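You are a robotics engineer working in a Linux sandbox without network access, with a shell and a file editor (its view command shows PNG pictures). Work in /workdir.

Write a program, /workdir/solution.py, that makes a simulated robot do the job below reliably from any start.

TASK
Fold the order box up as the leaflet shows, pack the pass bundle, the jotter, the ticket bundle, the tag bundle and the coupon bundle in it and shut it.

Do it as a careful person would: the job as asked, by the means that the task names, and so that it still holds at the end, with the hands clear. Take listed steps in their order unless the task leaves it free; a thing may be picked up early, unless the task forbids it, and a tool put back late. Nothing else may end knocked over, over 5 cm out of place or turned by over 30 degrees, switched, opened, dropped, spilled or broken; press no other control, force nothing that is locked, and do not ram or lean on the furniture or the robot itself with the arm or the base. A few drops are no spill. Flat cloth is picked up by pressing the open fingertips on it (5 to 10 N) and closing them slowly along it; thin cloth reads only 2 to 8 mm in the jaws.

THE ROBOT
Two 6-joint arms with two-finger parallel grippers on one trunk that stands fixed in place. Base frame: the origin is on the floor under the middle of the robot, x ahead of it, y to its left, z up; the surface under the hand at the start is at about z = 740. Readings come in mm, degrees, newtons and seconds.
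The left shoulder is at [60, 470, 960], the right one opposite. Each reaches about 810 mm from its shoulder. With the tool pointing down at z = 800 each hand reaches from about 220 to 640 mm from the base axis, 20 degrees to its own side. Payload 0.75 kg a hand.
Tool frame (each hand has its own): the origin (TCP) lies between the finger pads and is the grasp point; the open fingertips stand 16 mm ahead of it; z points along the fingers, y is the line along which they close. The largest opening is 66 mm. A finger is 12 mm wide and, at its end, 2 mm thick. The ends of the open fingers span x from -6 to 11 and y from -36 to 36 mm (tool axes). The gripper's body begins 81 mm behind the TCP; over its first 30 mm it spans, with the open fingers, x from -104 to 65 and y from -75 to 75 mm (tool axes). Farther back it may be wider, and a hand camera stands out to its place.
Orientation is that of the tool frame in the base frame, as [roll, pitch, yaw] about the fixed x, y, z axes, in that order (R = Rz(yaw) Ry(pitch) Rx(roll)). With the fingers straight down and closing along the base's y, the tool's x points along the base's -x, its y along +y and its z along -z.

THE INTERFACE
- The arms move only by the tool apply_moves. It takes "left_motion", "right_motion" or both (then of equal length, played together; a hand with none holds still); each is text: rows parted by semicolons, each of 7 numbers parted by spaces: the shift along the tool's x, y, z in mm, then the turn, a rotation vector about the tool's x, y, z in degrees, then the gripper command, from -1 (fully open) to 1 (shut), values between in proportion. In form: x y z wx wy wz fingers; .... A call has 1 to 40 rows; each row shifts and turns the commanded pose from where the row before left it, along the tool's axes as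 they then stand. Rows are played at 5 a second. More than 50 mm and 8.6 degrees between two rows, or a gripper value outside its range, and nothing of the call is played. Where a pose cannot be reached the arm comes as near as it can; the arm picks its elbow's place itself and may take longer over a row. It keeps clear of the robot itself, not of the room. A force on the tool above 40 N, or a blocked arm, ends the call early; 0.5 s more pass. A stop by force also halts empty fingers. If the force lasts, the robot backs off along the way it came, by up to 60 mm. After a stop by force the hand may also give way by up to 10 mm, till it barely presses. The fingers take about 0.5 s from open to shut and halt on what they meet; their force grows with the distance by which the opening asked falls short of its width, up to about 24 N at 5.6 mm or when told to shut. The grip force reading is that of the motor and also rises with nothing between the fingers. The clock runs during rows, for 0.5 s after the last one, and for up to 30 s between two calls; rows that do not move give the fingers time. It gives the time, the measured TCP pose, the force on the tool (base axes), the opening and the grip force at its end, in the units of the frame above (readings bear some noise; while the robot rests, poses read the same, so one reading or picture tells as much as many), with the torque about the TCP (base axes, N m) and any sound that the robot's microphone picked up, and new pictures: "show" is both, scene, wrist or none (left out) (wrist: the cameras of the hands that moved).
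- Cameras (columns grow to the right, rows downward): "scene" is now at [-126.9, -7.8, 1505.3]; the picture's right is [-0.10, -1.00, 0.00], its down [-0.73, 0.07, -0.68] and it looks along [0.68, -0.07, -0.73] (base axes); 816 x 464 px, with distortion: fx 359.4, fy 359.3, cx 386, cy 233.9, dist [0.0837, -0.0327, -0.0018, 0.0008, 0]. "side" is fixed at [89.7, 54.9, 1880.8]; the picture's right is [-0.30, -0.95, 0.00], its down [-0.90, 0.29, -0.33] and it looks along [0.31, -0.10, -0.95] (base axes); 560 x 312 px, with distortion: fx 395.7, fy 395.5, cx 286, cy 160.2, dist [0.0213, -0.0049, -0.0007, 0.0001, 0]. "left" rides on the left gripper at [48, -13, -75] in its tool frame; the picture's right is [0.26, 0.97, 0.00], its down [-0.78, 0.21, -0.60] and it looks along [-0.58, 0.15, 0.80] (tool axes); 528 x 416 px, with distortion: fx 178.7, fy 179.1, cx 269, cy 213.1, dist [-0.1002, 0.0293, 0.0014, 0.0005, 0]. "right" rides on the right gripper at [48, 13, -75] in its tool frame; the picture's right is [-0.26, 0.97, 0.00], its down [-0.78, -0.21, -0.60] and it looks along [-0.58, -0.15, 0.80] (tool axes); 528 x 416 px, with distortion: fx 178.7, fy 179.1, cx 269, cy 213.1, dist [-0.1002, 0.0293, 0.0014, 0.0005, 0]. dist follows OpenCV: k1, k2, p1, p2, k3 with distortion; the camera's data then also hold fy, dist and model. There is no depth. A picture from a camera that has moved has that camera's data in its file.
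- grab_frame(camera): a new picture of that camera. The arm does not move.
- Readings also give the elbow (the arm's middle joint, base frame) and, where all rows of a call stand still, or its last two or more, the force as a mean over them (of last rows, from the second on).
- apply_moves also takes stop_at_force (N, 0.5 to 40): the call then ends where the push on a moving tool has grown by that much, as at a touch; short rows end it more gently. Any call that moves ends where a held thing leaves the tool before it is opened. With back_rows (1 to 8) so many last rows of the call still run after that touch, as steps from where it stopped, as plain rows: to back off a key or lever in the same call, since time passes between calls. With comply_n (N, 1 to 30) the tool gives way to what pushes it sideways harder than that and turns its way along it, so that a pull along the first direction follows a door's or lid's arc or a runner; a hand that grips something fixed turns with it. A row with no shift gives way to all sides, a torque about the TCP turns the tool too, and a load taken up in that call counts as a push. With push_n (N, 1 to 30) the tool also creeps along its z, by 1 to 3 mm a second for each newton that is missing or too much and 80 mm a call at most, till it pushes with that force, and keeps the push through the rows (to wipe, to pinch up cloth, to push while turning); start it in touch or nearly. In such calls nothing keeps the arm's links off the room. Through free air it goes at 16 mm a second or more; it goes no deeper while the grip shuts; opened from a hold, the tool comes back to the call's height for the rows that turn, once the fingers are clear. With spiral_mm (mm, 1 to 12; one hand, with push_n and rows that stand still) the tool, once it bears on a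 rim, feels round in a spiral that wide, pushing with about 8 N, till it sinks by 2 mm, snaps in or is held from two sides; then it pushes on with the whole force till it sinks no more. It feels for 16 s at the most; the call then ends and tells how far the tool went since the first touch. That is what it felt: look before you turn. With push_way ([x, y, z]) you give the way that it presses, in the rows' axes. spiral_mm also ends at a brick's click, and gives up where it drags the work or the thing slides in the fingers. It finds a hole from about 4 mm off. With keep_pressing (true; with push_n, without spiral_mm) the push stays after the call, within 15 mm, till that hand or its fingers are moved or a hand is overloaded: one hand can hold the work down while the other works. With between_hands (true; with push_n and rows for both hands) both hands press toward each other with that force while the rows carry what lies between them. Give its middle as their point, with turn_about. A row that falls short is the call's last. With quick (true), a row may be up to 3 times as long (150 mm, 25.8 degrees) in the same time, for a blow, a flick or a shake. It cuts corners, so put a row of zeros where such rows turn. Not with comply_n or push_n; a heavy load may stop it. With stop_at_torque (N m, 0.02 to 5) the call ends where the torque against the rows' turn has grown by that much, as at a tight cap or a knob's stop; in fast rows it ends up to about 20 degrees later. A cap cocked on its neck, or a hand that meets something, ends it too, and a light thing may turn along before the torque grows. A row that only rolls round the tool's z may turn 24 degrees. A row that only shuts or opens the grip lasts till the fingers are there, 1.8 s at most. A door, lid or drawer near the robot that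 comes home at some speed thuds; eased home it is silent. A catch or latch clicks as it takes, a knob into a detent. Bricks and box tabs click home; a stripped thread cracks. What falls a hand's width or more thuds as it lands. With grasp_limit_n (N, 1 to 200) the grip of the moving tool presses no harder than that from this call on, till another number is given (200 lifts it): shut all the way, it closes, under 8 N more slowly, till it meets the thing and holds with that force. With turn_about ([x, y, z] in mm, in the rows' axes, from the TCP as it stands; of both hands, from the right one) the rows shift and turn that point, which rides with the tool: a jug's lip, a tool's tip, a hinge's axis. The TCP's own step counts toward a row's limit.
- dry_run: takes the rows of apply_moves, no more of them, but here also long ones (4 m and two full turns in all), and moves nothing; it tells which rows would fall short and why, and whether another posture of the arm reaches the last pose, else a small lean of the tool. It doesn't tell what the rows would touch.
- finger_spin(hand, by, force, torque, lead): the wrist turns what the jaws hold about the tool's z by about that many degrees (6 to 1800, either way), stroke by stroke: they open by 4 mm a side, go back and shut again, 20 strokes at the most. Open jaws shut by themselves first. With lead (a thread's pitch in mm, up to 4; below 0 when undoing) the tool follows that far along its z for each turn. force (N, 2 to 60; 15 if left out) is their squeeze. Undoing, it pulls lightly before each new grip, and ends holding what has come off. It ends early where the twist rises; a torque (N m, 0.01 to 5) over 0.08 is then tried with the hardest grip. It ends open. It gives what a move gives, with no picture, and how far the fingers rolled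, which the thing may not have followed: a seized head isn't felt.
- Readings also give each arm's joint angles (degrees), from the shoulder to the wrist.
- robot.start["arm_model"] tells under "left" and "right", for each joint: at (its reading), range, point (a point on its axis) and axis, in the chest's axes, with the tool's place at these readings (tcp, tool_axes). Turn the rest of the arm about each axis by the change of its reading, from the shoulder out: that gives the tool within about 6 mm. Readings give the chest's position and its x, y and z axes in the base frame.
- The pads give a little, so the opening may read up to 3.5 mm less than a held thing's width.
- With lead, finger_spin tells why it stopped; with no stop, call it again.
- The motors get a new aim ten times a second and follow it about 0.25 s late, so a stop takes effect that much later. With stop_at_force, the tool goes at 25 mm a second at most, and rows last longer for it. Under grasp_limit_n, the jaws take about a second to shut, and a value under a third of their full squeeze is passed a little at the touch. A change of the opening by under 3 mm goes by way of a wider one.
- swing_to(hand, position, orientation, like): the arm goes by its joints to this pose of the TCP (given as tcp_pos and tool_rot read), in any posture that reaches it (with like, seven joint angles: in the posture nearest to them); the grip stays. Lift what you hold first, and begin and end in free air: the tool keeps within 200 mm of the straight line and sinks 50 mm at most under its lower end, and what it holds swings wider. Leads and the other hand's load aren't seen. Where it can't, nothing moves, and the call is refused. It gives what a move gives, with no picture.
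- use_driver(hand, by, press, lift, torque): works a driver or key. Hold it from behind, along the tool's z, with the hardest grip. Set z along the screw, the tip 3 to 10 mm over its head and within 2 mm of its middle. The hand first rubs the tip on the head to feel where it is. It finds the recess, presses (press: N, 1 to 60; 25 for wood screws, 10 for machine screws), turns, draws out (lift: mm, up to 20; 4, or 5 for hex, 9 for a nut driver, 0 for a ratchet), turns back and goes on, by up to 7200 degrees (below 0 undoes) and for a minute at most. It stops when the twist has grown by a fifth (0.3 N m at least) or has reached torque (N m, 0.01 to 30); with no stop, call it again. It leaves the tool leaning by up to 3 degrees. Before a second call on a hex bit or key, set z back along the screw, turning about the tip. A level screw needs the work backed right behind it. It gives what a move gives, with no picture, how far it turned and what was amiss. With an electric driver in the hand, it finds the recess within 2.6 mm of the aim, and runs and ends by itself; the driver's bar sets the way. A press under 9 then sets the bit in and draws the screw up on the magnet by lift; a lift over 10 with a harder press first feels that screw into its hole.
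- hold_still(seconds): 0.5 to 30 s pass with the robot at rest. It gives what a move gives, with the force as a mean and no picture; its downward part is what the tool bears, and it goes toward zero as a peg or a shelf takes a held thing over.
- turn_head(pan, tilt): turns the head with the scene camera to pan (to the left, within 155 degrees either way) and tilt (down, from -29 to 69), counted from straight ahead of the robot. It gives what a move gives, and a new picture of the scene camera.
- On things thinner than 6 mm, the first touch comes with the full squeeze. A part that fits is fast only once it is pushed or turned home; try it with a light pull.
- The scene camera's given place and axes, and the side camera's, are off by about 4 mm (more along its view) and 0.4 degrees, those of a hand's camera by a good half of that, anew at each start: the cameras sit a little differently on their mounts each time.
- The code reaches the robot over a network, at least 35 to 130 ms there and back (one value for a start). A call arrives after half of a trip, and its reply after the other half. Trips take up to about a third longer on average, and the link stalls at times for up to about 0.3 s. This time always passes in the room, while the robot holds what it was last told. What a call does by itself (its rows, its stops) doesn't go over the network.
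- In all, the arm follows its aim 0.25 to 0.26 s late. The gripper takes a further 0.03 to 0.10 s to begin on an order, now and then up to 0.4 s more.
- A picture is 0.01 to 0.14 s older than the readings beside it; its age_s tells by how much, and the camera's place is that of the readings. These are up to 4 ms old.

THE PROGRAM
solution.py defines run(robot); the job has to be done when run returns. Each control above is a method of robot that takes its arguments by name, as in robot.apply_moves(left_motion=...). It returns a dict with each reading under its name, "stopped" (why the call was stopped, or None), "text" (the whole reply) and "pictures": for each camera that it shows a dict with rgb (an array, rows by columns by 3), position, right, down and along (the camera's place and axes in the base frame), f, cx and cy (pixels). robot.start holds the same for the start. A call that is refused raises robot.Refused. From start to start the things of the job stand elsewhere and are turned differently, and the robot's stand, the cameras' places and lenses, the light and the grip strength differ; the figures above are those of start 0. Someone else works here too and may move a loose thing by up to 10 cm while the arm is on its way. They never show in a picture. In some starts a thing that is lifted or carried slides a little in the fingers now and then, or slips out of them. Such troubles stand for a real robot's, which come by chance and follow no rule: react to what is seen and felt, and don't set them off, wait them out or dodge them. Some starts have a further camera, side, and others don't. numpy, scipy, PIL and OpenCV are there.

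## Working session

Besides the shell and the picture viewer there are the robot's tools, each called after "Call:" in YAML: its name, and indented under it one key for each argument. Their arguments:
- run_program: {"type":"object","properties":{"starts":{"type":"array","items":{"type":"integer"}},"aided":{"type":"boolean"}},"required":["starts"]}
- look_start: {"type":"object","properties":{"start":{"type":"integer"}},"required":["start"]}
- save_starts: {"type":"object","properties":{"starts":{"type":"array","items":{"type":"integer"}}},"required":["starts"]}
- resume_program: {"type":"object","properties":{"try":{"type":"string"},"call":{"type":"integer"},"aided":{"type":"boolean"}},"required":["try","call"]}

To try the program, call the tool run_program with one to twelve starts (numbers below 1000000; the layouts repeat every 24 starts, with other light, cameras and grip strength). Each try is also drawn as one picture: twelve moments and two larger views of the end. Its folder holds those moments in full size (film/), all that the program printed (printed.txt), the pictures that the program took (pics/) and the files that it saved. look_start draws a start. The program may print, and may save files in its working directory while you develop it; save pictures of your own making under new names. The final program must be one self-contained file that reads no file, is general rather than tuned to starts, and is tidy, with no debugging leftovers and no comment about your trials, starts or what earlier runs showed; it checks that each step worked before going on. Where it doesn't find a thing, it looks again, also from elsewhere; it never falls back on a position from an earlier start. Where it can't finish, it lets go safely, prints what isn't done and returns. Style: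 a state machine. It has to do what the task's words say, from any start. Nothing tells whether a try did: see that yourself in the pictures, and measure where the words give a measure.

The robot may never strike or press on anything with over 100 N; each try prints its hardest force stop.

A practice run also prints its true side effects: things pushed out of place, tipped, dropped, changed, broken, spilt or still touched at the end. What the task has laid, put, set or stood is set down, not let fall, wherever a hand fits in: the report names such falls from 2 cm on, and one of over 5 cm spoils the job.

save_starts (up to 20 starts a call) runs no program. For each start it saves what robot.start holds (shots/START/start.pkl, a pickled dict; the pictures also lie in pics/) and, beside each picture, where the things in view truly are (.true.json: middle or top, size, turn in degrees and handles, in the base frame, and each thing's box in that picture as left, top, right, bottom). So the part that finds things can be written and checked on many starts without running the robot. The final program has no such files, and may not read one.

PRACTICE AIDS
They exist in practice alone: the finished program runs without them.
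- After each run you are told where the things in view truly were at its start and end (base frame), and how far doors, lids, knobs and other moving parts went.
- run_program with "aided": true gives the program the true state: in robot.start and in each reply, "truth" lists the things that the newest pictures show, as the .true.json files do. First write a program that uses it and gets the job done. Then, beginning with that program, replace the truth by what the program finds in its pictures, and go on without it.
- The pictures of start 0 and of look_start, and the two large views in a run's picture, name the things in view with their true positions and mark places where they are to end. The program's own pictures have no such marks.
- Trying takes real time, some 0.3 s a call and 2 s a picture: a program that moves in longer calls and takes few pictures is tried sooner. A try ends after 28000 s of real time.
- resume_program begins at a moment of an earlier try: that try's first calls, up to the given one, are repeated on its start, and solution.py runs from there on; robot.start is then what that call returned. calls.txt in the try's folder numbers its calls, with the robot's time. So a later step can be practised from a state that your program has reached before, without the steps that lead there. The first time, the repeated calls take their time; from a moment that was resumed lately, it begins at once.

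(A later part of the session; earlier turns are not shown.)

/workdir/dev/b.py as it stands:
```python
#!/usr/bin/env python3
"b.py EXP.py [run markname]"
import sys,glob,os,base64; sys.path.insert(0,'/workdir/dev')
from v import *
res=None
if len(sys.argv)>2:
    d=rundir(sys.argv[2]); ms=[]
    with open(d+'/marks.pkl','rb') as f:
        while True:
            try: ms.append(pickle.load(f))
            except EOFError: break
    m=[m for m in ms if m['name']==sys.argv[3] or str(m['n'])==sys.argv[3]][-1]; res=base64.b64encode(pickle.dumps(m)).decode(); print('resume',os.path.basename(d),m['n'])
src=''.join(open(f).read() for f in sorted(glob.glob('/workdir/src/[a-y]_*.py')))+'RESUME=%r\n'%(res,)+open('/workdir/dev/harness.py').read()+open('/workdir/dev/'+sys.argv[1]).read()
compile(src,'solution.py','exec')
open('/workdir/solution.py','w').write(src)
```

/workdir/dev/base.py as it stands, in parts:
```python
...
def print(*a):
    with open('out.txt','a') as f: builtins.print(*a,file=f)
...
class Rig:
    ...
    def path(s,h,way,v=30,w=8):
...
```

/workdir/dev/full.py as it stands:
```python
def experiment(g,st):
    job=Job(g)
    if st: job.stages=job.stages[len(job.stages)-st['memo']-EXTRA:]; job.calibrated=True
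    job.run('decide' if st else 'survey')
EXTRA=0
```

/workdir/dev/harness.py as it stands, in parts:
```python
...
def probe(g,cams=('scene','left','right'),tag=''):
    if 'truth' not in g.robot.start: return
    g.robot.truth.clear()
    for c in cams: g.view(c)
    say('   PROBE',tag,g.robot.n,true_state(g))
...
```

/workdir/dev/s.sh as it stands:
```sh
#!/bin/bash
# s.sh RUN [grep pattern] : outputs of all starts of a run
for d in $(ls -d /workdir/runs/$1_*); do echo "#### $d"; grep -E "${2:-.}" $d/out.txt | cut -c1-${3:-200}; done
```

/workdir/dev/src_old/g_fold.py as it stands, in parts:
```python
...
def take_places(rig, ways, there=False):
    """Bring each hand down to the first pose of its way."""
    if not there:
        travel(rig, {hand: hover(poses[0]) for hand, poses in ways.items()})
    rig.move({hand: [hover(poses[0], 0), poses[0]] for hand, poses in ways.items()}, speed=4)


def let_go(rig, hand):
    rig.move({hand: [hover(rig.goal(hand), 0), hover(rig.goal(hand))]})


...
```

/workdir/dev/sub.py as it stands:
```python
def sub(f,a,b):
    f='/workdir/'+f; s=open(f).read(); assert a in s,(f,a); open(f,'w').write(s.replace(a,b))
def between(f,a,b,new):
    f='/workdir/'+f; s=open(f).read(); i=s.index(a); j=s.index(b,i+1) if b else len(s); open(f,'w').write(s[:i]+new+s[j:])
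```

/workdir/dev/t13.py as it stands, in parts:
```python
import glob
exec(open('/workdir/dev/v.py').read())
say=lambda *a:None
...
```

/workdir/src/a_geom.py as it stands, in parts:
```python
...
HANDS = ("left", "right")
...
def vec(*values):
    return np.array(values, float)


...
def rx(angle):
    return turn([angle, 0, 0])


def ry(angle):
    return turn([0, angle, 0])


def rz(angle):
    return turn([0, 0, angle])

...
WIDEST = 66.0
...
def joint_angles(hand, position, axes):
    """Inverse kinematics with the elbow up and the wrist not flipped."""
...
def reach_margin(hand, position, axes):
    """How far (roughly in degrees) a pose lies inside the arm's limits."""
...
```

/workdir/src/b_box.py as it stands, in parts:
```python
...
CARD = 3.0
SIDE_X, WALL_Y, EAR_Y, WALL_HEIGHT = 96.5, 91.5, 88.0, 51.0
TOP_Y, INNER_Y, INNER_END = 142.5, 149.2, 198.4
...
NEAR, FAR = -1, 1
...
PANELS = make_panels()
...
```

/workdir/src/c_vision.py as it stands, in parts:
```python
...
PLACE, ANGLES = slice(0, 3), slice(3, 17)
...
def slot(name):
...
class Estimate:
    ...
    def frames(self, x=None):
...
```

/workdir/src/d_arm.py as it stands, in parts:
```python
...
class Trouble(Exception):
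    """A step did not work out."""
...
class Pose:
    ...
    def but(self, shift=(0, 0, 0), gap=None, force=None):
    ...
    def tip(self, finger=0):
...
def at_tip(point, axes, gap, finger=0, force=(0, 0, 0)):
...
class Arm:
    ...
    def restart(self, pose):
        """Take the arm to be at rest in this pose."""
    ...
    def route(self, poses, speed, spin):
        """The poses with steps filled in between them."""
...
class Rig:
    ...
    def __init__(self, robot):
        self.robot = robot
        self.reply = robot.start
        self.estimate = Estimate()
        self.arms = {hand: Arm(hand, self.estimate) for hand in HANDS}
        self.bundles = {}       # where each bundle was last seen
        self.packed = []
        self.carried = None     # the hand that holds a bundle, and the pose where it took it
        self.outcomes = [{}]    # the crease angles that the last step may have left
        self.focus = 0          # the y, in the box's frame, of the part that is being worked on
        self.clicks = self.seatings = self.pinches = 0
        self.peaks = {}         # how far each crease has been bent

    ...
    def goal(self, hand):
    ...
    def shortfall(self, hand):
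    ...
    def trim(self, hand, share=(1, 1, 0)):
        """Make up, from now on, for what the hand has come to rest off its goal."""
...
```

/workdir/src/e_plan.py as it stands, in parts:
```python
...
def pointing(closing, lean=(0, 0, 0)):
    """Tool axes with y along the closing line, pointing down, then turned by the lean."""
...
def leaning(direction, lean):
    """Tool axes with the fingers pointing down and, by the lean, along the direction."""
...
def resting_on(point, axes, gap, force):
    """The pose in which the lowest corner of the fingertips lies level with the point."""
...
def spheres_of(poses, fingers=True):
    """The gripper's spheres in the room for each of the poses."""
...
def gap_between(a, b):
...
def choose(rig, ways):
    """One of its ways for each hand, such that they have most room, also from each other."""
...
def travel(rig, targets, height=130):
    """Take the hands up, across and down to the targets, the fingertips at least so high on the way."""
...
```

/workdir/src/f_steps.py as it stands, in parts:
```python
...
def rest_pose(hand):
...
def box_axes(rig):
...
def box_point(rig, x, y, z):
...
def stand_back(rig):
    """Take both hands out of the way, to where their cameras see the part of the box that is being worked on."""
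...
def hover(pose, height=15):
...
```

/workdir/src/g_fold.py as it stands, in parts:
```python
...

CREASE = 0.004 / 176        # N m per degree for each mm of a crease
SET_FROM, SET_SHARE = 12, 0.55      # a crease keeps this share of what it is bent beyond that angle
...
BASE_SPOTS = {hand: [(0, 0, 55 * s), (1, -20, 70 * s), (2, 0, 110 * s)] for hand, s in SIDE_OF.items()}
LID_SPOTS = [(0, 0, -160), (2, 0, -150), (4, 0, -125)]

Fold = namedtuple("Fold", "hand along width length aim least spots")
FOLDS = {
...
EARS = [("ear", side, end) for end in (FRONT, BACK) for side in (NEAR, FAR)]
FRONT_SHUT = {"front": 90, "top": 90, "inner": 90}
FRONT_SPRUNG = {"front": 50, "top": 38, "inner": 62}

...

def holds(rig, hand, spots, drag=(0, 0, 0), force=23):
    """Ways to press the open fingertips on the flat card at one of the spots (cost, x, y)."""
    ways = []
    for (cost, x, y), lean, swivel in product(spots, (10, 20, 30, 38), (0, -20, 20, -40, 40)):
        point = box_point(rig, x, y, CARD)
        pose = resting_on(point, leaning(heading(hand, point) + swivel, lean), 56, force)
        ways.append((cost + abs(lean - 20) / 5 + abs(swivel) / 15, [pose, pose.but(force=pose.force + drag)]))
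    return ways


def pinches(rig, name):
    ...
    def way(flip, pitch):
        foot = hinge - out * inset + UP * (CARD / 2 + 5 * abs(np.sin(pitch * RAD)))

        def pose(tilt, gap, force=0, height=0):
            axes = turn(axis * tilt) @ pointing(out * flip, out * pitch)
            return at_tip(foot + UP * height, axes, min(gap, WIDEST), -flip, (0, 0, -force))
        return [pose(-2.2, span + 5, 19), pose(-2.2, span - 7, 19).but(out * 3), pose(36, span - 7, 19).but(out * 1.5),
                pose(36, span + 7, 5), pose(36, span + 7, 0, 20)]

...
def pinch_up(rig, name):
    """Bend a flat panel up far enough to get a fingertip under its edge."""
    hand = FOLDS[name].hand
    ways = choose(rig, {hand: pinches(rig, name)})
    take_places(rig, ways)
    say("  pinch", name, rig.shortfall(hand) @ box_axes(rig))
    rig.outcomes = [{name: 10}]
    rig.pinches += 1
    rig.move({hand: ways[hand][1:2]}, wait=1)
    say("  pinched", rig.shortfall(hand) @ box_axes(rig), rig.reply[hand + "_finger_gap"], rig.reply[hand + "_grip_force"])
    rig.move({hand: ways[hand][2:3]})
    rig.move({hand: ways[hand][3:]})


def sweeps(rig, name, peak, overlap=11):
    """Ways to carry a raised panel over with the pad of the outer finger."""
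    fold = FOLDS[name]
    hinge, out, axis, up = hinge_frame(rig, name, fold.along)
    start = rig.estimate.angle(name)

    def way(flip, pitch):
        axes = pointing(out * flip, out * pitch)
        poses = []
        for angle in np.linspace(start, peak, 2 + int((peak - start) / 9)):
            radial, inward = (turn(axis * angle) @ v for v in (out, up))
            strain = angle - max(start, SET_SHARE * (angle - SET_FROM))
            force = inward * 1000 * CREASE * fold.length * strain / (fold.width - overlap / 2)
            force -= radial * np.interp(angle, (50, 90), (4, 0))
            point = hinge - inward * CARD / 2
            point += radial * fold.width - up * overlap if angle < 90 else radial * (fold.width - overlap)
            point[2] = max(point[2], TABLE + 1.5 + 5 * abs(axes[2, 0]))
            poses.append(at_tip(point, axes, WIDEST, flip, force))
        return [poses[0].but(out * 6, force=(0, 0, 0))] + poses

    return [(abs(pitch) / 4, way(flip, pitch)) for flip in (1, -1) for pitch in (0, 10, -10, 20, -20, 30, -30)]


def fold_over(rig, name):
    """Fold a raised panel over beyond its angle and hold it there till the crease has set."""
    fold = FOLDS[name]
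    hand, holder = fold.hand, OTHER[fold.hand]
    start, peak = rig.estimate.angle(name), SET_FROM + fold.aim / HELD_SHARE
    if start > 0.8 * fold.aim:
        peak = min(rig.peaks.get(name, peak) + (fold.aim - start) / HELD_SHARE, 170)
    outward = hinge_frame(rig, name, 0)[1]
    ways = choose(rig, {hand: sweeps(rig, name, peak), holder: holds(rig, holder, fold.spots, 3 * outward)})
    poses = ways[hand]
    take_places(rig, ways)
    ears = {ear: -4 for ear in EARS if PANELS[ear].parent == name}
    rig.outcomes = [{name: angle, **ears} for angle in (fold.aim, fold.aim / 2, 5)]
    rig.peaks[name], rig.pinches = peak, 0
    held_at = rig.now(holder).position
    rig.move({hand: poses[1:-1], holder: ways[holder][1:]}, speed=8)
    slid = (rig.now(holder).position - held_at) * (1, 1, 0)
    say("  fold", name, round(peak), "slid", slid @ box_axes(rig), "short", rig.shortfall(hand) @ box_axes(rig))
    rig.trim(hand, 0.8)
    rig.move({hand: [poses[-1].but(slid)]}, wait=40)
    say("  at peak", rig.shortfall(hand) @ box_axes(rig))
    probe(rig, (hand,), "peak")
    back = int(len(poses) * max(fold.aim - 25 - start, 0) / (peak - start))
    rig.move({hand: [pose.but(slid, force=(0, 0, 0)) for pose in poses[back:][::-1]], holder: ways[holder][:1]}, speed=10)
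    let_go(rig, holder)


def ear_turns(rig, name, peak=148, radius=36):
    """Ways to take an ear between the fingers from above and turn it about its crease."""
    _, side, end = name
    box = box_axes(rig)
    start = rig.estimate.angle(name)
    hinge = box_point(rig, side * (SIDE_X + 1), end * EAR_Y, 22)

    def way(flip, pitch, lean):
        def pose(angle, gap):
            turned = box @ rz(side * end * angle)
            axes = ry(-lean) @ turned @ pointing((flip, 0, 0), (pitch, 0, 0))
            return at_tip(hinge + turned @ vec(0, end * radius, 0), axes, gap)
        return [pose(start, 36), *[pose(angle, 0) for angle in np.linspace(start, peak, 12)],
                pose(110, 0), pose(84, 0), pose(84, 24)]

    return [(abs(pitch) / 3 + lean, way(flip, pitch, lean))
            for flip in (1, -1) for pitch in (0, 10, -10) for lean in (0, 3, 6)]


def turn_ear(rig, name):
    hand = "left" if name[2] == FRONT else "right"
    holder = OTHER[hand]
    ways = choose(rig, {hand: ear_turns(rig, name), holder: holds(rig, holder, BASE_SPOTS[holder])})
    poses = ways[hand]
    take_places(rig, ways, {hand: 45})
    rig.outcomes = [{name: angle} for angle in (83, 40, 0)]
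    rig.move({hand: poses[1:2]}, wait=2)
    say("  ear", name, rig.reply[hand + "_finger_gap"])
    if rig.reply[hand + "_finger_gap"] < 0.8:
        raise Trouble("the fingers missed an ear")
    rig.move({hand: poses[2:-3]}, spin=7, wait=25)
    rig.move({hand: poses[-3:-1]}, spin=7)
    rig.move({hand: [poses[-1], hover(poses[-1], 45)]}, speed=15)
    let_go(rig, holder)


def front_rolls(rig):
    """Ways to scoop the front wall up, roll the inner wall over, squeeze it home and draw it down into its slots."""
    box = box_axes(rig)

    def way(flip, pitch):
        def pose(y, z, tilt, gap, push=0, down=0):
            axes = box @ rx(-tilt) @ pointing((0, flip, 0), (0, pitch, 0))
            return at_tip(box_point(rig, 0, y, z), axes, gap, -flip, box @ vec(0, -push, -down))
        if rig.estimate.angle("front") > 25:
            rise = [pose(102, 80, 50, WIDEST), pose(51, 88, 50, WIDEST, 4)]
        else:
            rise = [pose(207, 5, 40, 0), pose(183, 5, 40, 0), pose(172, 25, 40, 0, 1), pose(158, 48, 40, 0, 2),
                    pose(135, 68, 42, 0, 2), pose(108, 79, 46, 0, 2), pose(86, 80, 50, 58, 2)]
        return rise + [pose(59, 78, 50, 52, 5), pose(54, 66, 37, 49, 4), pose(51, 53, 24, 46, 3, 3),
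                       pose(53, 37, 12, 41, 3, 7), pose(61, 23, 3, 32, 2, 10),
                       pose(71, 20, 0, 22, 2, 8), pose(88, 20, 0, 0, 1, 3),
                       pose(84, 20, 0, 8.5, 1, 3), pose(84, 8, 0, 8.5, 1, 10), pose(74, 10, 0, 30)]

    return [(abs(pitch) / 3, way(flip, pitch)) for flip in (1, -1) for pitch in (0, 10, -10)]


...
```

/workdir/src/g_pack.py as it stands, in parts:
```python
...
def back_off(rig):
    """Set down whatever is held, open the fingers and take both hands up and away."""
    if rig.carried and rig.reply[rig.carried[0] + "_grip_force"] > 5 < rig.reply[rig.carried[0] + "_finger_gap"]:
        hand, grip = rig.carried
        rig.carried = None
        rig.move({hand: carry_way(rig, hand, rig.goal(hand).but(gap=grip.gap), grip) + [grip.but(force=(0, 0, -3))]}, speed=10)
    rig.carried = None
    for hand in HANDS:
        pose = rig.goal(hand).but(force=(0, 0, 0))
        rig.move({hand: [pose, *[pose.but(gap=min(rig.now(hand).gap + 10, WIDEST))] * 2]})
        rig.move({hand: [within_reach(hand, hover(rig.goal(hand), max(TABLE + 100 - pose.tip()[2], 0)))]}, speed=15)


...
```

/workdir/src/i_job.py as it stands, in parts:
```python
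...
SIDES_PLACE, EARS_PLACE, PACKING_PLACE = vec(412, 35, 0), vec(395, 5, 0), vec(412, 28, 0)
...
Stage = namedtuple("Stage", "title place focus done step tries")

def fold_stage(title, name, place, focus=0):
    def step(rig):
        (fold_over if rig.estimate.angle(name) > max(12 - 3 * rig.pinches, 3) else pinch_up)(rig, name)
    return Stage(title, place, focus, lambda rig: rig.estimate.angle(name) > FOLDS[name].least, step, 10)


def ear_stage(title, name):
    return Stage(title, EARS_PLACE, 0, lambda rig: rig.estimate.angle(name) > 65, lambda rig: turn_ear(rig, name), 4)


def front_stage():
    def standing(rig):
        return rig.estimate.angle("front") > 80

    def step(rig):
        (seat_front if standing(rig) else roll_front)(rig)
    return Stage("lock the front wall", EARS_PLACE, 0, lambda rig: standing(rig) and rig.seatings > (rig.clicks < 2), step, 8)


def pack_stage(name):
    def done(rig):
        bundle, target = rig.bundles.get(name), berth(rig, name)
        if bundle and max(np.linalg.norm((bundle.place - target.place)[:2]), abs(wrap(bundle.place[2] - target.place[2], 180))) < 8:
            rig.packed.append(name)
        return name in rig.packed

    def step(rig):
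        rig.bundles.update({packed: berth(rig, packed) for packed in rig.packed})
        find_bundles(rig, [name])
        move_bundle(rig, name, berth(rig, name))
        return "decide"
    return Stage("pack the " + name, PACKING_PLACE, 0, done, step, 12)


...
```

```bash
cd /workdir && cat > /tmp/p2.py <<'EOF'
import sys; sys.path.insert(0,'/workdir/dev')
from sub import *
between('src/g_fold.py','Fold = namedtuple','EARS = ','''Fold = namedtuple("Fold", "hand along width length squeeze aim least spots")
FOLDS = {
    ("side", NEAR): Fold("right", -55, 51.1, 176, 12, 90, 86, BASE_SPOTS["left"]),
    ("side", FAR): Fold("left", 60, 51.1, 176, 12, 90, 86, BASE_SPOTS["right"]),
    "top": Fold("left", 0, 55.9, 176, 7.5, 76, 55, BASE_SPOTS["right"]),
    ("wing", NEAR): Fold("right", -250, 43.4, 165, 12, 95, 88, LID_SPOTS),
    ("wing", FAR): Fold("right", -250, 43.4, 165, 12, 95, 88, LID_SPOTS),
    "flap": Fold("right", 0, 43.3, 174, 12, 90, 80, LID_SPOTS),
}
''')
sub('src/g_fold.py','pose(-2.2, span - 7, 19).but(out * 3), pose(36, span - 7, 19).but(out * 1.5)','pose(-2.2, span - 7, 19).but(out * 3), pose(36, span - 7, 19).but(out * 1.5)')
between('src/g_fold.py','    rig.move({hand: ways[hand][1:2]}, wait=1)','def sweeps','''    pinch, tip, *release = ways[hand][1:]
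    rig.move({hand: [pinch.but(gap=pinch.gap - 8)]}, wait=2, grasp_limit_n=FOLDS[name].squeeze)
    say("  pinched", rig.shortfall(hand) @ box_axes(rig), rig.reply[hand + "_finger_gap"], rig.reply[hand + "_grip_force"])
    rig.move({hand: [tip.but(gap=tip.gap - 8)]})
    say("  tipped", rig.reply[hand + "_finger_gap"], rig.reply[hand + "_grip_force"])
    probe(rig, (hand,), "tipped")
    rig.move({hand: release}, grasp_limit_n=FULL_GRIP)


''')
between('src/g_fold.py','    ears = {ear: -4','def ear_turns','''    ears = {ear: -14 for ear in EARS if PANELS[ear].parent == name}
    rig.outcomes = [{name: angle, **ears} for angle in (fold.aim, fold.aim / 2, 5)]
    if name == "top":
        rig.outcomes.append({"top": 4, "inner": fold.aim})
    rig.peaks[name], rig.pinches = peak, 0
    rig.move({hand: poses[1:], holder: ways[holder][1:]}, speed=8)
    for wait in (3, 3, 25):
        say("  fold", name, round(peak), "short", rig.shortfall(hand) @ box_axes(rig))
        rig.trim(hand, 1)
        rig.move({hand: poses[-1:]}, wait=wait)
    say("  at peak", rig.shortfall(hand) @ box_axes(rig), rig.reply[hand + "_wrist_force"])
    probe(rig, (hand,), "peak")
    rig.arms[hand].trim[:] = 0
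    back = int(len(poses) * max(fold.aim - 25 - start, 0) / (peak - start))
    rig.move({hand: [pose.but(force=(0, 0, 0)) for pose in poses[back:][::-1]], holder: ways[holder][:1]}, speed=10)
    let_go(rig, holder)


''')
between('src/g_fold.py','def front_rolls',None,'''def front_lifts(rig, peak=58, depth=22):
    """Ways to take the upright inner wall between the fingers and lift the front wall by it."""
    box, (axes, origin) = box_axes(rig), rig.estimate.frames()["inner"]
    hinge = box_point(rig, 0, WALL_Y, CARD / 2)
    foot = (origin + axes @ vec(0, INNER_Y - 4, 0) - hinge) @ box
    front = rig.estimate.angle("front")
    bend = rig.estimate.angle("top") + rig.estimate.angle("inner")

    def way(flip, pitch, last):
        def pose(angle, gap):
            slope = np.interp(angle, (front, peak), (front + bend, last))
            point = rx(angle - front) @ foot + rx(slope) @ vec(0, INNER_END - INNER_Y + 4 - depth, 0)
            return at_tip(hinge + box @ point, box @ rx(slope - 90) @ pointing((0, flip, 0), (0, pitch, 0)), gap)
        return [pose(front, 40), *[pose(angle, 0) for angle in np.linspace(front, peak, 7)],
                pose(peak / 2, 0), pose(peak / 2, 36)]

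    return [(abs(pitch) / 3 + (120 - last) / 3, way(flip, pitch, last))
            for flip in (1, -1) for pitch in (0, -10, -20) for last in (120, 110, 100)]


def lift_front(rig):
    """Bend the front wall up far enough to get a fingertip under it."""
    ways = choose(rig, {"left": front_lifts(rig), "right": holds(rig, "right", BASE_SPOTS["right"])})
    poses = ways["left"]
    take_places(rig, ways, {"left": 35})
    creases = {name: rig.estimate.angle(name) for name in ("top", "inner")}
    rig.outcomes = [{"front": angle, **creases} for angle in (27, 5)]
    rig.move({"left": poses[1:2]}, wait=2)
    if rig.reply["left_finger_gap"] < 0.8:
        raise Trouble("the fingers missed the inner wall")
    rig.move({"left": poses[2:-2]}, speed=8, wait=15)
    probe(rig, ("right",), "lifted")
    rig.move({"left": poses[-2:-1]}, speed=8)
    rig.move({"left": [poses[-1], poses[-1], hover(poses[-1], 40)]}, speed=15)
    let_go(rig, "right")


def front_rolls(rig, x=30, radius=41):
    """Ways to push the front wall upright with one finger and turn the inner wall down with the other."""
    box = box_axes(rig)

    def way(flip, pitch):
        def pose(y, z, tilt, gap, push=0, down=0, finger=-flip):
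            axes = box @ rx(-tilt) @ pointing((0, flip, 0), (0, pitch, 0))
            return at_tip(box_point(rig, x, y, z), axes, gap, finger, box @ vec(0, -push, -down))

        rise = [pose(*(vec(0, WALL_Y, CARD / 2) + rx(angle) @ vec(0, radius, -CARD / 2))[1:], 50, WIDEST, angle / 25, 0, flip)
                for angle in np.linspace(rig.estimate.angle("front") - 12, 90, 7)]
        return [rise[0].but(-35 * rise[0].axes[:, 2], force=(0, 0, 0)), *rise,
                pose(59, 78, 50, 52, 5), pose(54, 66, 37, 49, 4), pose(51, 53, 24, 46, 3, 3), pose(53, 37, 12, 41, 3, 7),
                pose(61, 23, 3, 32, 2, 10), pose(71, 20, 0, 22, 2, 8), pose(88, 20, 0, 0, 1, 3),
                pose(84, 20, 0, 8.5, 1, 3), pose(84, 10, 0, 8.5, 1, 6), pose(74, 10, 0, 30)]

    return [(abs(pitch - 15) / 3, way(flip, pitch)) for flip in (1, -1) for pitch in (0, 10, 20)]


def top_presses(rig, x=-70):
    """Ways to stand the shut fingertips on top of the front wall."""
    point = box_point(rig, x, WALL_Y - 5, WALL_HEIGHT + CARD + 1)
    return [(abs(lean - 20) / 4 + abs(swivel) / 10,
             [resting_on(point, box_axes(rig) @ ry(-pitch) @ leaning(90, lean) @ rz(swivel), 0, 8)])
            for lean in (10, 20, 30) for pitch in (0, 10, 20) for swivel in (0, 20, -20)]


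def lock_front(rig):
    """Raise the front wall over the ears, turn the inner wall down behind them and press its tabs home."""
    spots = [(cost, x + 25, y) for cost, x, y in BASE_SPOTS["right"]]
    ways = choose(rig, {"left": front_rolls(rig), "right": holds(rig, "right", spots)})
    start, *roll, near, squeeze, ease_off, draw, release = ways["left"]
    press = choose(rig, {"left": [(0, [draw, hover(release, 60)])], "right": top_presses(rig)})["right"][0]
    take_places(rig, ways)
    rig.clicks = 0
    caught = {name: 90 for name in (("side", NEAR), ("side", FAR), *EARS[:2])}
    rig.outcomes = [{**FRONT_SHUT, **caught}, *FRONT_SPRUNG]
    rig.move({"left": roll[:7]}, speed=7)
    probe(rig, ("right", "scene"), "risen")
    rig.move({"left": roll[7:]}, speed=5)
    probe(rig, ("right", "scene"), "rolled")
    rig.move({"left": [near, squeeze]}, speed=3, wait=3)
    probe(rig, ("right",), "squeezed")
    rig.move({"left": [ease_off]}, wait=2)
    let_go(rig, "right")
    press = press.but(-rig.shortfall("left") * (1, 1, 0))
    travel(rig, {"right": hover(press)}, 100)
    rig.trim("right")
    rig.move({"right": [hover(press, 0), press]}, speed=4)
    probe(rig, ("right", "left"), "touched")
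    for force in (15, 22, 29):
        rig.move({"left": [draw], "right": [press.but(force=(0, 0, -force))]}, speed=3, wait=2)
        say("  seat", force, rig.clicks)
        probe(rig, ("right",), "seat")
    rig.move({"left": [release], "right": [press]}, wait=2)
    rig.move({"left": [hover(release, 60)], "right": [hover(press, 0), hover(press, 30)]}, speed=10)
''')
sub('src/g_fold.py','FRONT_SPRUNG = {"front": 50, "top": 38, "inner": 62}','FRONT_SPRUNG = [dict(zip(FRONT_SHUT, angles)) for angles in ((50, 70, 48), (50, 30, 72), (45, 75, 5), (25, 75, 5))]')
sub('src/g_fold.py','CREASE = 0.004','FULL_GRIP = 200\nCREASE = 0.004')
between('src/i_job.py','def fold_stage','def ear_stage','''def fold_stage(title, name, place, focus=0):
    def angle(rig):
        return rig.estimate.angle(name) + (rig.estimate.angle("inner") if name == "top" else 0)

    def step(rig):
        (fold_over if angle(rig) > max(12 - 3 * rig.pinches, 3) else pinch_up)(rig, name)
    return Stage(title, place, focus, lambda rig: angle(rig) > FOLDS[name].least, step, 10)


''')
between('src/i_job.py','def front_stage','def pack_stage','''def front_stage():
    def step(rig):
        (lock_front if rig.estimate.angle("front") > 17 else lift_front)(rig)
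    return Stage("lock the front wall", EARS_PLACE, 0, lambda rig: rig.estimate.angle("front") > 82, step, 8)


''')
sub('src/d_arm.py','self.clicks = self.seatings = self.pinches = 0','self.clicks = self.pinches = 0')
EOF
python3 /tmp/p2.py && cat > dev/fake.py <<'EOF'
import glob,sys,pickle
exec(''.join(open(f).read() for f in sorted(glob.glob('/workdir/src/[a-y]_*.py'))))
np.set_printoptions(precision=1,suppress=True,linewidth=200)
say=print; probe=mark=lambda *a,**k:None
confirm_box=lambda rig:None
class FakeRig(Rig):
    def __init__(s,place,angles):
        class R: start={}; Refused=KeyError
        super().__init__(R); s.estimate.x[PLACE]=place
        for n,a in angles.items(): s.estimate.x[slot(n)]=a
        for h in HANDS: s.arms[h].restart(rest_pose(h)); s.arms[h].adrift=False
        s.reply={h+k:v for h in HANDS for k,v in (('_finger_gap',3),('_grip_force',0),('_wrist_force',0))}; s.worst=99; s.near=999
    def now(s,h): return s.goal(h)
    def move(s,ways,speed=30,spin=6,wait=0,carrying=False,**o):
        routes={h:s.arms[h].route(p,speed,spin) for h,p in ways.items()}
        for h,r in routes.items():
            m=[reach_margin(h,p.position,p.axes) for p in r]; k=int(np.argmin(m))
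            if m[k]<3: print('   TIGHT',h,round(m[k],1),r[k].tip(),joint_angles(h,r[k].position,r[k].axes),sys._getframe(1).f_code.co_name)
            s.worst=min(s.worst,m[k])
        for k in range(max(map(len,routes.values()))):
            for h,r in routes.items(): s.arms[h].goal=r[min(k,len(r)-1)]
            s.near=min(s.near,gap_between(*[spheres_of([s.goal(h)]) for h in HANDS]))
WALLS={('side',-1):88,('side',1):88,**{e:84 for e in EARS}}
EOF
cat > dev/t14.py <<'EOF'
exec(open('/workdir/dev/fake.py').read())
for d in ((0,0,0),(14,-16,5),(-14,16,-5),(14,16,-5),(-14,-16,5)):
  for fn,a in ((lift_front,dict(top=76)),(lock_front,dict(front=27,top=72)),(lock_front,dict(front=52,top=30,inner=72))):
    g=FakeRig(EARS_PLACE+d,{**WALLS,**a}); stand_back(g); g.near=999; print(d,fn.__name__,a)
    fn(g); stand_back(g); print('  worst %.0f near %.0f'%(g.worst,g.near))
EOF
python3 dev/t14.py | grep -v seat | head -70
```

```text
(0, 0, 0) lift_front {'top': 76}
  choose [16.7 16.7 35.2]
  worst 17 near 35
(0, 0, 0) lock_front {'front': 27, 'top': 72}
  choose [-3.8 18.  55.8]
  choose [ 7.9 18.  33.8]
  worst 13 near 33
(0, 0, 0) lock_front {'front': 52, 'top': 30, 'inner': 72}
  choose [-2.1 18.  55.8]
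  choose [-0.4 18.  33.8]
  worst 13 near 33
(14, -16, 5) lift_front {'top': 76}
  choose [16.7 15.3 32.4]
  worst 11 near 32
(14, -16, 5) lock_front {'front': 27, 'top': 72}
  choose [-3.8 18.  59.5]
  choose [ 7.9 18.  33.8]
  worst 9 near 33
(14, -16, 5) lock_front {'front': 52, 'top': 30, 'inner': 72}
  choose [-2.1 18.  59.5]
  choose [-0.4 18.  33.8]
  worst 9 near 33
(-14, 16, -5) lift_front {'top': 76}
  choose [20.  14.7 44.8]
  worst 10 near 45
(-14, 16, -5) lock_front {'front': 27, 'top': 72}
  choose [-3.8 18.  52.7]
  choose [ 7.9 18.  33.8]
  worst 15 near 25
(-14, 16, -5) lock_front {'front': 52, 'top': 30, 'inner': 72}
  choose [-2.1 18.  52.7]
  choose [-0.4 18.  33.8]
  worst 15 near 25
(14, 16, -5) lift_front {'top': 76}
  choose [20.  14.7 45.1]
  worst 10 near 45
(14, 16, -5) lock_front {'front': 27, 'top': 72}
  choose [-3.8 18.  53.5]
  choose [ 7.9 18.  33.8]
  worst 9 near 25
(14, 16, -5) lock_front {'front': 52, 'top': 30, 'inner': 72}
  choose [-2.1 18.  53.5]
  choose [-0.4 18.  33.8]
  worst 9 near 25
(-14, -16, 5) lift_front {'top': 76}
  choose [16.7 15.3 32.1]
  worst 16 near 32
(-14, -16, 5) lock_front {'front': 27, 'top': 72}
  choose [-3.8 18.  58.5]
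  choose [ 7.9 18.  33.8]
  worst 15 near 33
(-14, -16, 5) lock_front {'front': 52, 'top': 30, 'inner': 72}
  choose [-2.1 18.  58.5]
  choose [-0.4 18.  33.8]
  worst 15 near 33
```

```bash
cd /workdir && python3 - <<'EOF'
import sys; sys.path.insert(0,'/workdir/dev')
from sub import *
sub('src/g_fold.py','def holds(','''def raised(rig, name):
    """How far the panel's free end stands up from its parent."""
    return rig.estimate.angle(name) + (rig.estimate.angle("inner") if name == "top" else 0)


def holds(''')
sub('src/g_fold.py','''    start = rig.estimate.angle(name)

    def way(flip, pitch):
        axes = pointing(out''','''    start = raised(rig, name)

    def way(flip, pitch):
        axes = pointing(out''')
sub('src/g_fold.py','start, peak = rig.estimate.angle(name), SET','start, peak = raised(rig, name), SET')
between('src/i_job.py','def fold_stage','def ear_stage','''def fold_stage(title, name, place, focus=0):
    def step(rig):
        (fold_over if raised(rig, name) > max(12 - 3 * rig.pinches, 3) else pinch_up)(rig, name)
    return Stage(title, place, focus, lambda rig: raised(rig, name) > FOLDS[name].least, step, 10)


''')
sub('src/g_pack.py','''min(rig.now(hand).gap + 10, WIDEST))] * 2]})''','''min(rig.now(hand).gap + 10, WIDEST))] * 2]}, grasp_limit_n=FULL_GRIP)''')
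EOF
python3 dev/b.py full.py
```

```text
(no output)
```

Call:
run_program:
  starts: [3]
  aided: true

```text
start 3: the program ran to its end; ended at 580 s after 317 calls; force stops 0; side effects: none; picture: runs/049_start3/film.png
truly, at the start (base frame, mm): order box middle [467.0, 58.0, 741.0], turned 172.0 degrees; pass bundle middle [311.0, 389.0, 748.0], turned 57.0 degrees; order box inside top [467.0, 56.0, 743.0], turned 172.0 degrees; jotter middle [520.0, 360.0, 748.0], turned 168.0 degrees; ticket bundle middle [379.0, -480.0, 748.0], turned -46.0 degrees; tag bundle middle [557.0, -350.0, 748.0], turned -171.0 degrees; coupon bundle middle [546.0, -469.0, 748.0], turned -33.0 degrees; order box right side middle [346.0, 74.0, 741.0], turned to 0.0 degrees (shut 90.0, open 0.0); order box right front ear middle [362.0, 191.0, 741.0], turned to -0.0 degrees (shut 90.0, open 0.0); order box right back ear middle [330.0, -41.0, 741.0], turned to 0.0 degrees (shut 90.0, open 0.0); order box right lid wing middle [325.0, -158.0, 741.0], turned to 0.0 degrees (shut 90.0, open 0.0); order box lid middle [436.0, -170.0, 741.0], turned to 0.0 degrees (shut 90.0, open 0.0); order box front wall middle [483.0, 174.0, 741.0], turned to -0.0 degrees (shut 90.0, open 0.0); order box lid flap middle [421.0, -276.0, 741.0], turned to 0.0 degrees (shut 90.0, open 0.0); order box back wall middle [451.0, -59.0, 741.0], turned to -0.0 degrees (shut 90.0, open 0.0); order box wall top middle [487.0, 202.0, 741.0], turned to -0.0 degrees (shut 90.0, open 0.0)
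truly, at the end (base frame, mm): order box middle [405.0, 2.0, 741.0], turned 179.0 degrees; pass bundle middle [311.0, 389.0, 748.0], turned 57.0 degrees; order box inside top [405.0, 0.0, 743.0], turned 179.0 degrees; jotter middle [520.0, 360.0, 748.0], turned 168.0 degrees; ticket bundle middle [379.0, -480.0, 748.0], turned -46.0 degrees; tag bundle middle [569.0, -372.0, 748.0], turned -169.0 degrees; coupon bundle middle [546.0, -469.0, 748.0], turned -33.0 degrees; order box lid flap middle [400.0, -335.0, 742.0], turned to 0.4 degrees (shut 90.0, open 0.0); order box right lid wing middle [289.0, -229.0, 742.0], turned to 0.3 degrees (shut 90.0, open 0.0); order box lid middle [401.0, -227.0, 741.0], turned to 0.0 degrees (shut 90.0, open 0.0); order box inner wall middle [407.0, 155.0, 772.0], turned to 2.6 degrees (shut 90.0, open 0.0); order box left lid wing middle [513.0, -232.0, 742.0], turned to 0.5 degrees (shut 90.0, open 0.0); order box wall top middle [407.0, 146.0, 745.0], turned to 69.9 degrees (shut 90.0, open 0.0); order box right front ear middle [334.0, 95.0, 771.0], turned to 83.5 degrees (shut 90.0, open 0.0); order box right back ear middle [331.0, -92.0, 771.0], turned to 76.2 degrees (shut 90.0, open 0.0); order box front wall middle [406.0, 119.0, 741.0], turned to -0.0 degrees (shut 90.0, open 0.0)
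truly, parts that move: order box right side turns from 90 (shut) to 0 (open) degrees: 0 at the start, 0 to 149.6 on the way, 84.6 at the end; order box right front ear turns from 90 (shut) to 0 (open) degrees: -0 at the start, -39.7 to 146.3 on the way, 83.5 at the end; order box right back ear turns from 90 (shut) to 0 (open) degrees: 0 at the start, -39.7 to 136.3 on the way, 76.2 at the end; order box right lid wing turns from 90 (shut) to 0 (open) degrees: 0 at the start, 0 to 0.3 on the way, 0.3 at the end; order box lid turns from 90 (shut) to 0 (open) degrees: 0 at the start, -0.2 to 0.1 on the way, 0 at the end; order box front wall turns from 90 (shut) to 0 (open) degrees: -0 at the start, -0.1 to 13.1 on the way, -0 at the end; order box lid flap turns from 90 (shut) to 0 (open) degrees: 0 at the start, 0 to 0.4 on the way, 0.4 at the end; order box back wall turns from 90 (shut) to 0 (open) degrees: -0 at the start, -0.1 to 8.2 on the way, -0 at the end
Not done: lock the front wall; pack the pass bundle; pack the jotter; pack the ticket bundle; pack the tag bundle; pack the coupon bundle; fold in the near wing; fold in the far wing; fold in the lid's flap | last trouble: None
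```

```bash
cd /workdir && dev/s.sh 049 "MARK|TROUBLE|PROBE|clicks|seat|GIVE|fold|peak|pinch|fit|tipped|Error" 170 | grep -v "ear [123]" | awk '/MARK cal/{p=1} /####/{p=0; print} p' | sed 's/Enf[0-9]* Eff[0-9]* Enb[0-9]* Efb[0-9]*/E/g' | head -120
```

```text
#### /workdir/runs/049_start3
== MARK cal call 36 t 55.7 (463 58 -8.0)  || (467 58 -8) 
  fit [95.4] (422 36 -2.6)  || (427 35 -2) 
  pinch ('side', -1) [1.  1.  0.9]
  pinched [1.  1.6 0.7] 55.4 10.3
  tipped 47.8 12.0
   PROBE tipped 67 || (427 35 -2) Sn39
  fit [95.3] (424 36 -2.6) Sn11 || (428 36 -2) Sn15
  fold ('side', -1) 153 short [ 2.8 -3.3 -4.4]
  fold ('side', -1) 153 short [ 0.7 -3.  -1.4]
  fold ('side', -1) 153 short [ 0.6 -2.7 -1.2]
  at peak [ 0.9 -2.5 -1.4] [-1.0, 8.9, 9.0]
   PROBE peak 80 || (429 37 -2) Sn149 Enf-40 Enb-40
  fit [93.7 81.4 79.4] (423 37 -2.2) Sn89 Enf-20 Enb-19 || (429 37 -2) Sn88 Enf-20 Enb-20
== MARK raise the near side wall call 86 t 148.0 (423 37 -2.2) Sn89 Enf-20 Enb-19 || (429 37 -2) Sn88 Enf-20 Enb-20
  pinch ('side', 1) [-0.2 -1.8  0.8]
  pinched [-0.2 -2.5  0.7] 57.7 10.3
  tipped 39.7 0.0
   PROBE tipped 92 || (428 37 -2) Sf13 Enb-20
  fit [91.5] (421 37 -1.5) Sn89 Sf14 Enf-20 Enb-19 || (426 37 -1) Sn88 Sf13 Enf-20 Enb-20
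  fold ('side', 1) 153 short [-6.1  1.4 -7.5]
  fold ('side', 1) 153 short [-3.6  1.4 -4.3]
  fold ('side', 1) 153 short [-1.7  1.2 -2.3]
  at peak [-0.5  1.  -1.1] [10.4, -4.6, 8.6]
   PROBE peak 105 || (425 36 -1) Sn88 Sf149 Eff-38 Enb-20 Efb-38
  fit [91.6 80.8 82.6] (419 37 -1.1) Sn89 Sf90 Enf-20 Eff-19 Enb-19 Efb-17 || (425 36 -1) Sn88 Sf149 Enf-20 Eff-38 Enb-20 Efb-17
== MARK raise the far side wall call 111 t 199.7 (419 37 -1.1) Sn89 Sf90 Enf-20 Eff-19 Enb-19 Efb-17 || (425 36 -1) Sn88 Sf149 Enf-20 Eff-38 Enb-20 Efb-17
  fit [94.2] (398 7 0.1) Sn89 Sf90 Enf-20 Eff-19 Enb-19 Efb-17 || (404 7 0) Sn88 Sf149 Enf-20 Eff-17 Enb-20 Efb-17
  fit [95.  94.3 93.2] (398 8 0.1) Sn89 Sf90 Enf81 Eff-19 Enb-19 Efb-17 || (404 7 0) Sn88 Sf149 Enf84 Eff-17 Enb-20 Efb-17
  fit [95.1 94.5 89.8] (398 7 -0.1) Sn89 Sf90 Enf81 Eff87 Enb-19 Efb-17 || (404 6 0) Sn88 Sf88 Enf84 Eff84 Enb-20 Efb-17
  fit [86.8 86.1 85. ] (397 8 0.2) Sn89 Sf90 E-17 || (404 7 0) Sn88 Sf88 E-17
  fit [86.5 85.  85.1] (397 9 0.2) Sn89 Sf90 E || (403 8 0) Sn85 Sf88 E
== MARK turn in ear 4 call 173 t 338.8 (397 9 0.2) Sn89 Sf90 E || (403 8 0) Sn85 Sf88 E
  pinch top [2.  0.9 0.4]
  pinched [2.1 0.  0.7] 61.8 4.8
  tipped 58.3 6.8
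   PROBE tipped 179 || (403 9 0) T30 I15 Sn85 Sf88 Enf84 Eff84 Enb79
  fit [85.4] (397 6 -0.1) T10 Sn89 Sf90 E || (404 6 0) T10 Sn85 Sf88 E
  fold top 131 short [-0.6  3.   1.1]
  fold top 131 short [0.9 1.6 1.2]
  fold top 131 short [1.1 0.6 0.7]
  at peak [ 1.4  0.7 -1.3] [0.2, 1.4, -1.0]
   PROBE peak 192 || (403 6 0) F3 T121 I9 E
  fit [92.  91.6 76.5 87.2] (396 7 -0.1) T76 Sn89 Sf90 E || (403 6 0) T71 I3 E
== MARK crease the front wall's top call 198 t 383.0 (396 7 -0.1) T76 Sn89 Sf90 E || (403 6 0) T71 I3 E
   PROBE lifted 204 || (404 4 -1 tilt8) F13 T95 I2 B8 E
  fit [85.7 85.4] (397 7 -0.8) T74 Sn89 Sf90 E || (404 5 -1) T71 I2 E
   PROBE lifted 217 || (406 2 -2 tilt8) F12 T95 I3 B8 E
  fit [83.8 83.5] (400 5 -1.7) T74 Sn89 Sf90 E || (406 3 -2) T71 I2 E
   PROBE lifted 230 || (407 2 -2 tilt8) F11 T94 I3 B8 E
  fit [83.4 83. ] (401 4 -2.2) T73 I2 Sn89 Sf90 E || (408 3 -2) T71 I3 E
   PROBE lifted 243 || (409 1 -3 tilt7) F12 T95 I3 B8 E
  fit [82.6 82.3] (403 3 -2.7) T74 Sn89 Sf90 E || (409 2 -3) T71 I3 E
   PROBE lifted 256 || (410 0 -3 tilt8) F12 T95 I3 B8 E
  fit [78.  78.4] (404 3 -3.5) T75 Sn89 Sf90 E || (410 1 -3) T71 I2 E
   PROBE lifted 269 || (411 -1 -4 tilt8) F12 T94 I3 B8 E
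  fit [77.7 76.8] (404 2 -4.0) T75 Sn89 Sf90 E || (412 0 -4) T71 I3 E
   PROBE lifted 282 || (412 -2 -5 tilt8) F11 T94 I3 B8 E
  fit [80.1 79.7] (404 3 -4.9) T76 Sn89 Sf90 E || (412 -1 -5) T70 I2 E
   PROBE lifted 295 || (413 -2 -6 tilt8) F11 T94 I3 B8 E
  fit [79.7 79.7] (406 3 -5.8) F-2 T77 Sn89 Sf90 E || (413 -1 -6) T71 I3 E
  fit [83.5] (399 3 -1.0) F-2 T77 Sn89 Sf90 E || (405 2 -1) T70 I3 E
GIVE UP
```

```bash
cd /workdir && python3 - <<'EOF'
import sys; sys.path.insert(0,'/workdir/dev')
from sub import *
sub('src/g_fold.py','def front_lifts(rig, peak=58, depth=22):','def front_lifts(rig, x=55, peak=58, depth=22):')
sub('src/g_fold.py','''    hinge = box_point(rig, 0, WALL_Y, CARD / 2)
    foot = (origin + axes @ vec(0, INNER_Y - 4, 0) - hinge) @ box''','''    hinge = box_point(rig, x, WALL_Y, CARD / 2)
    foot = (origin + axes @ vec(x, INNER_Y - 4, 0) - hinge) @ box''')
sub('src/g_fold.py','for pitch in (0, -10, -20) for last','for pitch in (0, 10, 20) for last')
sub('src/g_fold.py','''"left": front_lifts(rig), "right": holds(rig, "right", BASE_SPOTS["right"])})''','''"left": front_lifts(rig), "right": holds(rig, "right", [(0, -25, -10), (4, -25, -25)])})''')
sub('src/g_fold.py','''    spots = [(cost, x + 25, y) for cost, x, y in BASE_SPOTS["right"]]
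    ways = choose(rig, {"left": front_rolls(rig), "right": holds(rig, "right", spots)})''','''    ways = choose(rig, {"left": front_rolls(rig), "right": holds(rig, "right", [(0, 10, -45), (2, 0, -55)])})''')
EOF
python3 dev/t14.py | grep -v seat | head -24;  python3 dev/l.py 49:3 147 173 | cut -c1-200
```

```text
(0, 0, 0) lift_front {'top': 76}
  choose [13.3 17.3 29. ]
  worst 15 near 29
(0, 0, 0) lock_front {'front': 27, 'top': 72}
  choose [-5.1 14.4 30.3]
  choose [ 7.  20.  37.9]
  worst 5 near 30
(0, 0, 0) lock_front {'front': 52, 'top': 30, 'inner': 72}
  choose [-5.2 14.4 30.3]
  choose [-3.5 20.  37.9]
  worst 5 near 30
(14, -16, 5) lift_front {'top': 76}
  choose [13.3 17.3 26.5]
  worst 11 near 27
(14, -16, 5) lock_front {'front': 27, 'top': 72}
  choose [-5.1 16.6 22.9]
  choose [ 2.1 20.  37.9]
   TIGHT left 2.7 [431.7  73.3 760. ] [-41.   67.3  34.1 -14.3  92.8 -45. ] lock_front
  worst 3 near 23
(14, -16, 5) lock_front {'front': 52, 'top': 30, 'inner': 72}
  choose [-5.2 16.6 22.9]
  choose [-3.5 20.  37.9]
   TIGHT left 2.7 [431.7  73.3 760. ] [-41.   67.3  34.1 -14.3  92.8 -45. ] lock_front
  worst 3 near 23
147 ['right'] ([404.0, 6.0, 742.0], 0.0, 0) {'near front ear': 83.6, 'near back ear': -20.3, 'wall top': 0.6, 'far front ear': 84.3}
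148 t280 l tip [-1.  56.8 20.1] err [-1.   1.8  0.4] z [ 0.1 -0.3 -0.9] F [ 1.4 -0.3  2.3] gap 55.7 /56 0.0  
148 t280 r tip [-109.8 -122.6   68.4] err [-0.5 -0.6  1.4] z [ 0.  -0.2 -1. ] F [0.3 0.9 2.1] gap 36.5 /36 0.1  
149 ['scene'] ([404.0, 6.0, 742.0], 0.0, 0) {'near back ear': -20.3, 'near front ear': 83.6, 'far front ear': 84.3, 'wall top': 0.6, 'far side': 88.0}
150 t283 l tip [ 0.2 55.5  4.1] err [ 0.2  0.5 -0.6] z [ 0.1 -0.3 -0.9] F [ 5.8 -6.5 25.8] gap 56.0 /56 0.5  
150 t283 r tip [-109.1 -121.7   21.4] err [ 0.3  0.3 -0.6] z [ 0.  -0.2 -1. ] F [0.5 0.2 2.3] gap 36.5 /36 0.0  
151 t284 r tip [-108.9 -122.5   21.2] err [ 0.5 -0.5 -0.9] z [ 0.  -0.2 -1. ] F [1.5 1.4 2.4] gap 2.0 /0 26.1  
152 t293 r tip [-75.2 -62.9  25.5] err [ 3.  -5.1  3.5] z [ 0.2  0.1 -1. ] F [-2.9 -2.3  5. ] gap 3.2 /0 25.9  
154 t300 r tip [-60.6 -91.3  24.3] err [1.  0.3 2.3] z [ 0.3 -0.  -1. ] F [-3.7 -6.4  7.3] gap 2.0 /0 25.4  
155 t302 r tip [-61.  -89.9  66.3] err [ 0.7  1.9 -0.7] z [ 0.3 -0.  -1. ] F [ 0.3  1.5 -4.5] gap 24.1 /24 0.0  
156 t304 l tip [ 1.2 53.3 18.6] err [ 1.3 -1.7 -1.1] z [ 0.1 -0.3 -0.9] F [ 1.2 -0.4 -3.3] gap 55.7 /56 0.0  
157 t308 l tip [-48.7 149.1 168.8] err [-0.   0.4 -0.7] z [ 0.2 -0.4 -0.9] F [ 3.4 -2.6 -0.1] gap 66.1 /66 0.1  
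157 t308 r tip [ -47.1 -149.   168.6] err [-0.   0.8 -0.9] z [ 0.2  0.4 -0.9] F [5.  3.5 0. ] gap 66.1 /66 0.0  
158 ['scene'] ([404.0, 7.0, 741.0], 0.0, 0) {'near back ear': 79.3, 'near front ear': 83.6, 'wall top': 0.6, 'far front ear': 84.2}
159 ['left'] ([404.0, 7.0, 741.0], 0.0, 0) {'near back ear': 79.3, 'near front ear': 83.6, 'wall top': 0.6, 'far front ear': 84.2}
160 ['right'] ([404.0, 7.0, 741.0], 0.0, 0) {'near back ear': 79.3, 'near front ear': 83.6, 'wall top': 0.6, 'far front ear': 84.2}
161 t312 l tip [-0.9 54.  21.1] err [-0.9 -1.   1.4] z [ 0.3 -0.1 -0.9] F [ 0.3 -0.3  1.7] gap 56.3 /56 0.0  
161 t312 r tip [ 108.2 -123.4   66.1] err [-0.2 -1.  -0.9] z [ 0.1 -0.  -1. ] F [-0.4  0.3  1.8] gap 35.7 /36 0.0  
162 ['scene'] ([404.0, 7.0, 741.0], 0.0, 0) {'far back ear': -17.2, 'near front ear': 83.6, 'far front ear': 84.2, 'wall top': 0.6, 'near side': 84.6, 'far side': 88.0}
163 t315 l tip [ 0.1 56.8  4.2] err [ 0.1  1.9 -0.5] z [ 0.3 -0.1 -0.9] F [ 6.4 -9.2 22.6] gap 56.0 /56 0.0  
163 t315 r tip [ 109.1 -122.9   20.9] err [ 0.8 -0.6 -1.1] z [ 0.1 -0.  -1. ] F [0.3 0.1 1.4] gap 35.7 /36 0.0  
164 t317 r tip [ 108.9 -122.7   20.9] err [ 0.6 -0.3 -1.2] z [ 0.1 -0.  -1. ] F [-1.  -1.2  7.5] gap 2.3 /0 26.0  
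165 t325 r tip [ 76.9 -57.9  20.4] err [-1.3 -0.3 -1.6] z [ 0.1 -0.  -1. ] F [-9.3 -9.8  4.7] gap 2.3 /0 26.4  
167 t332 r tip [ 60.7 -91.5  19.6] err [-1.   0.3 -2.5] z [ 0.1 -0.  -1. ] F [ 7.2  7.2 -2.9] gap 2.0 /0 26.2  
168 t334 r tip [ 62.8 -91.2  64.5] err [ 1.1  0.6 -2.5] z [ 0.1 -0.  -1. ] F [ 0.5  0.5 -4.1] gap 23.8 /24 0.0  
169 t336 l tip [-0.6 55.8 18.7] err [-0.6  0.8 -1. ] z [ 0.3 -0.1 -0.9] F [ 0.6 -0.7 -2.8] gap 56.3 /56 0.0  
170 t339 l tip [-48.1 150.4 169.4] err [ 0.1  1.5 -0.1] z [ 0.2 -0.4 -0.9] F [ 4.6 -4.  -1.5] gap 66.1 /66 0.0  
170 t339 r tip [ -47.9 -151.4  168.3] err [-0.6 -1.9 -1.2] z [ 0.2  0.4 -0.9] F [4.1 3.6 0. ] gap 66.1 /66 0.0  
171 ['scene'] ([403.0, 8.0, 741.0], 0.0, 0) {'near back ear': 79.3, 'near front ear': 83.6, 'wall top': 0.6, 'far back ear': 83.7, 'far front ear': 84.2}
172 ['left'] ([403.0, 8.0, 741.0], 0.0, 0) {'near back ear': 79.3, 'near front ear': 83.6, 'wall top': 0.6, 'far back ear': 83.7, 'far front ear': 84.2}
173 ['right'] ([403.0, 8.0, 741.0], 0.0, 0) {'near back ear': 79.3, 'near front ear': 83.6, 'wall top': 0.6, 'far back ear': 83.7, 'far front ear': 84.2}
```

```bash
cd /workdir && python3 - <<'EOF'
import sys; sys.path.insert(0,'/workdir/dev')
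from sub import *
sub('src/g_fold.py','rig.outcomes = [{name: angle} for angle in (83, 40, 0)]','''side = PANELS[name].parent
    rig.outcomes = [{name: angle, side: rig.estimate.angle(side)} for angle in (83, 40, -10)]''')
EOF
python3 dev/b.py full.py 49 198
```

```text
resume 049_start3 198
```

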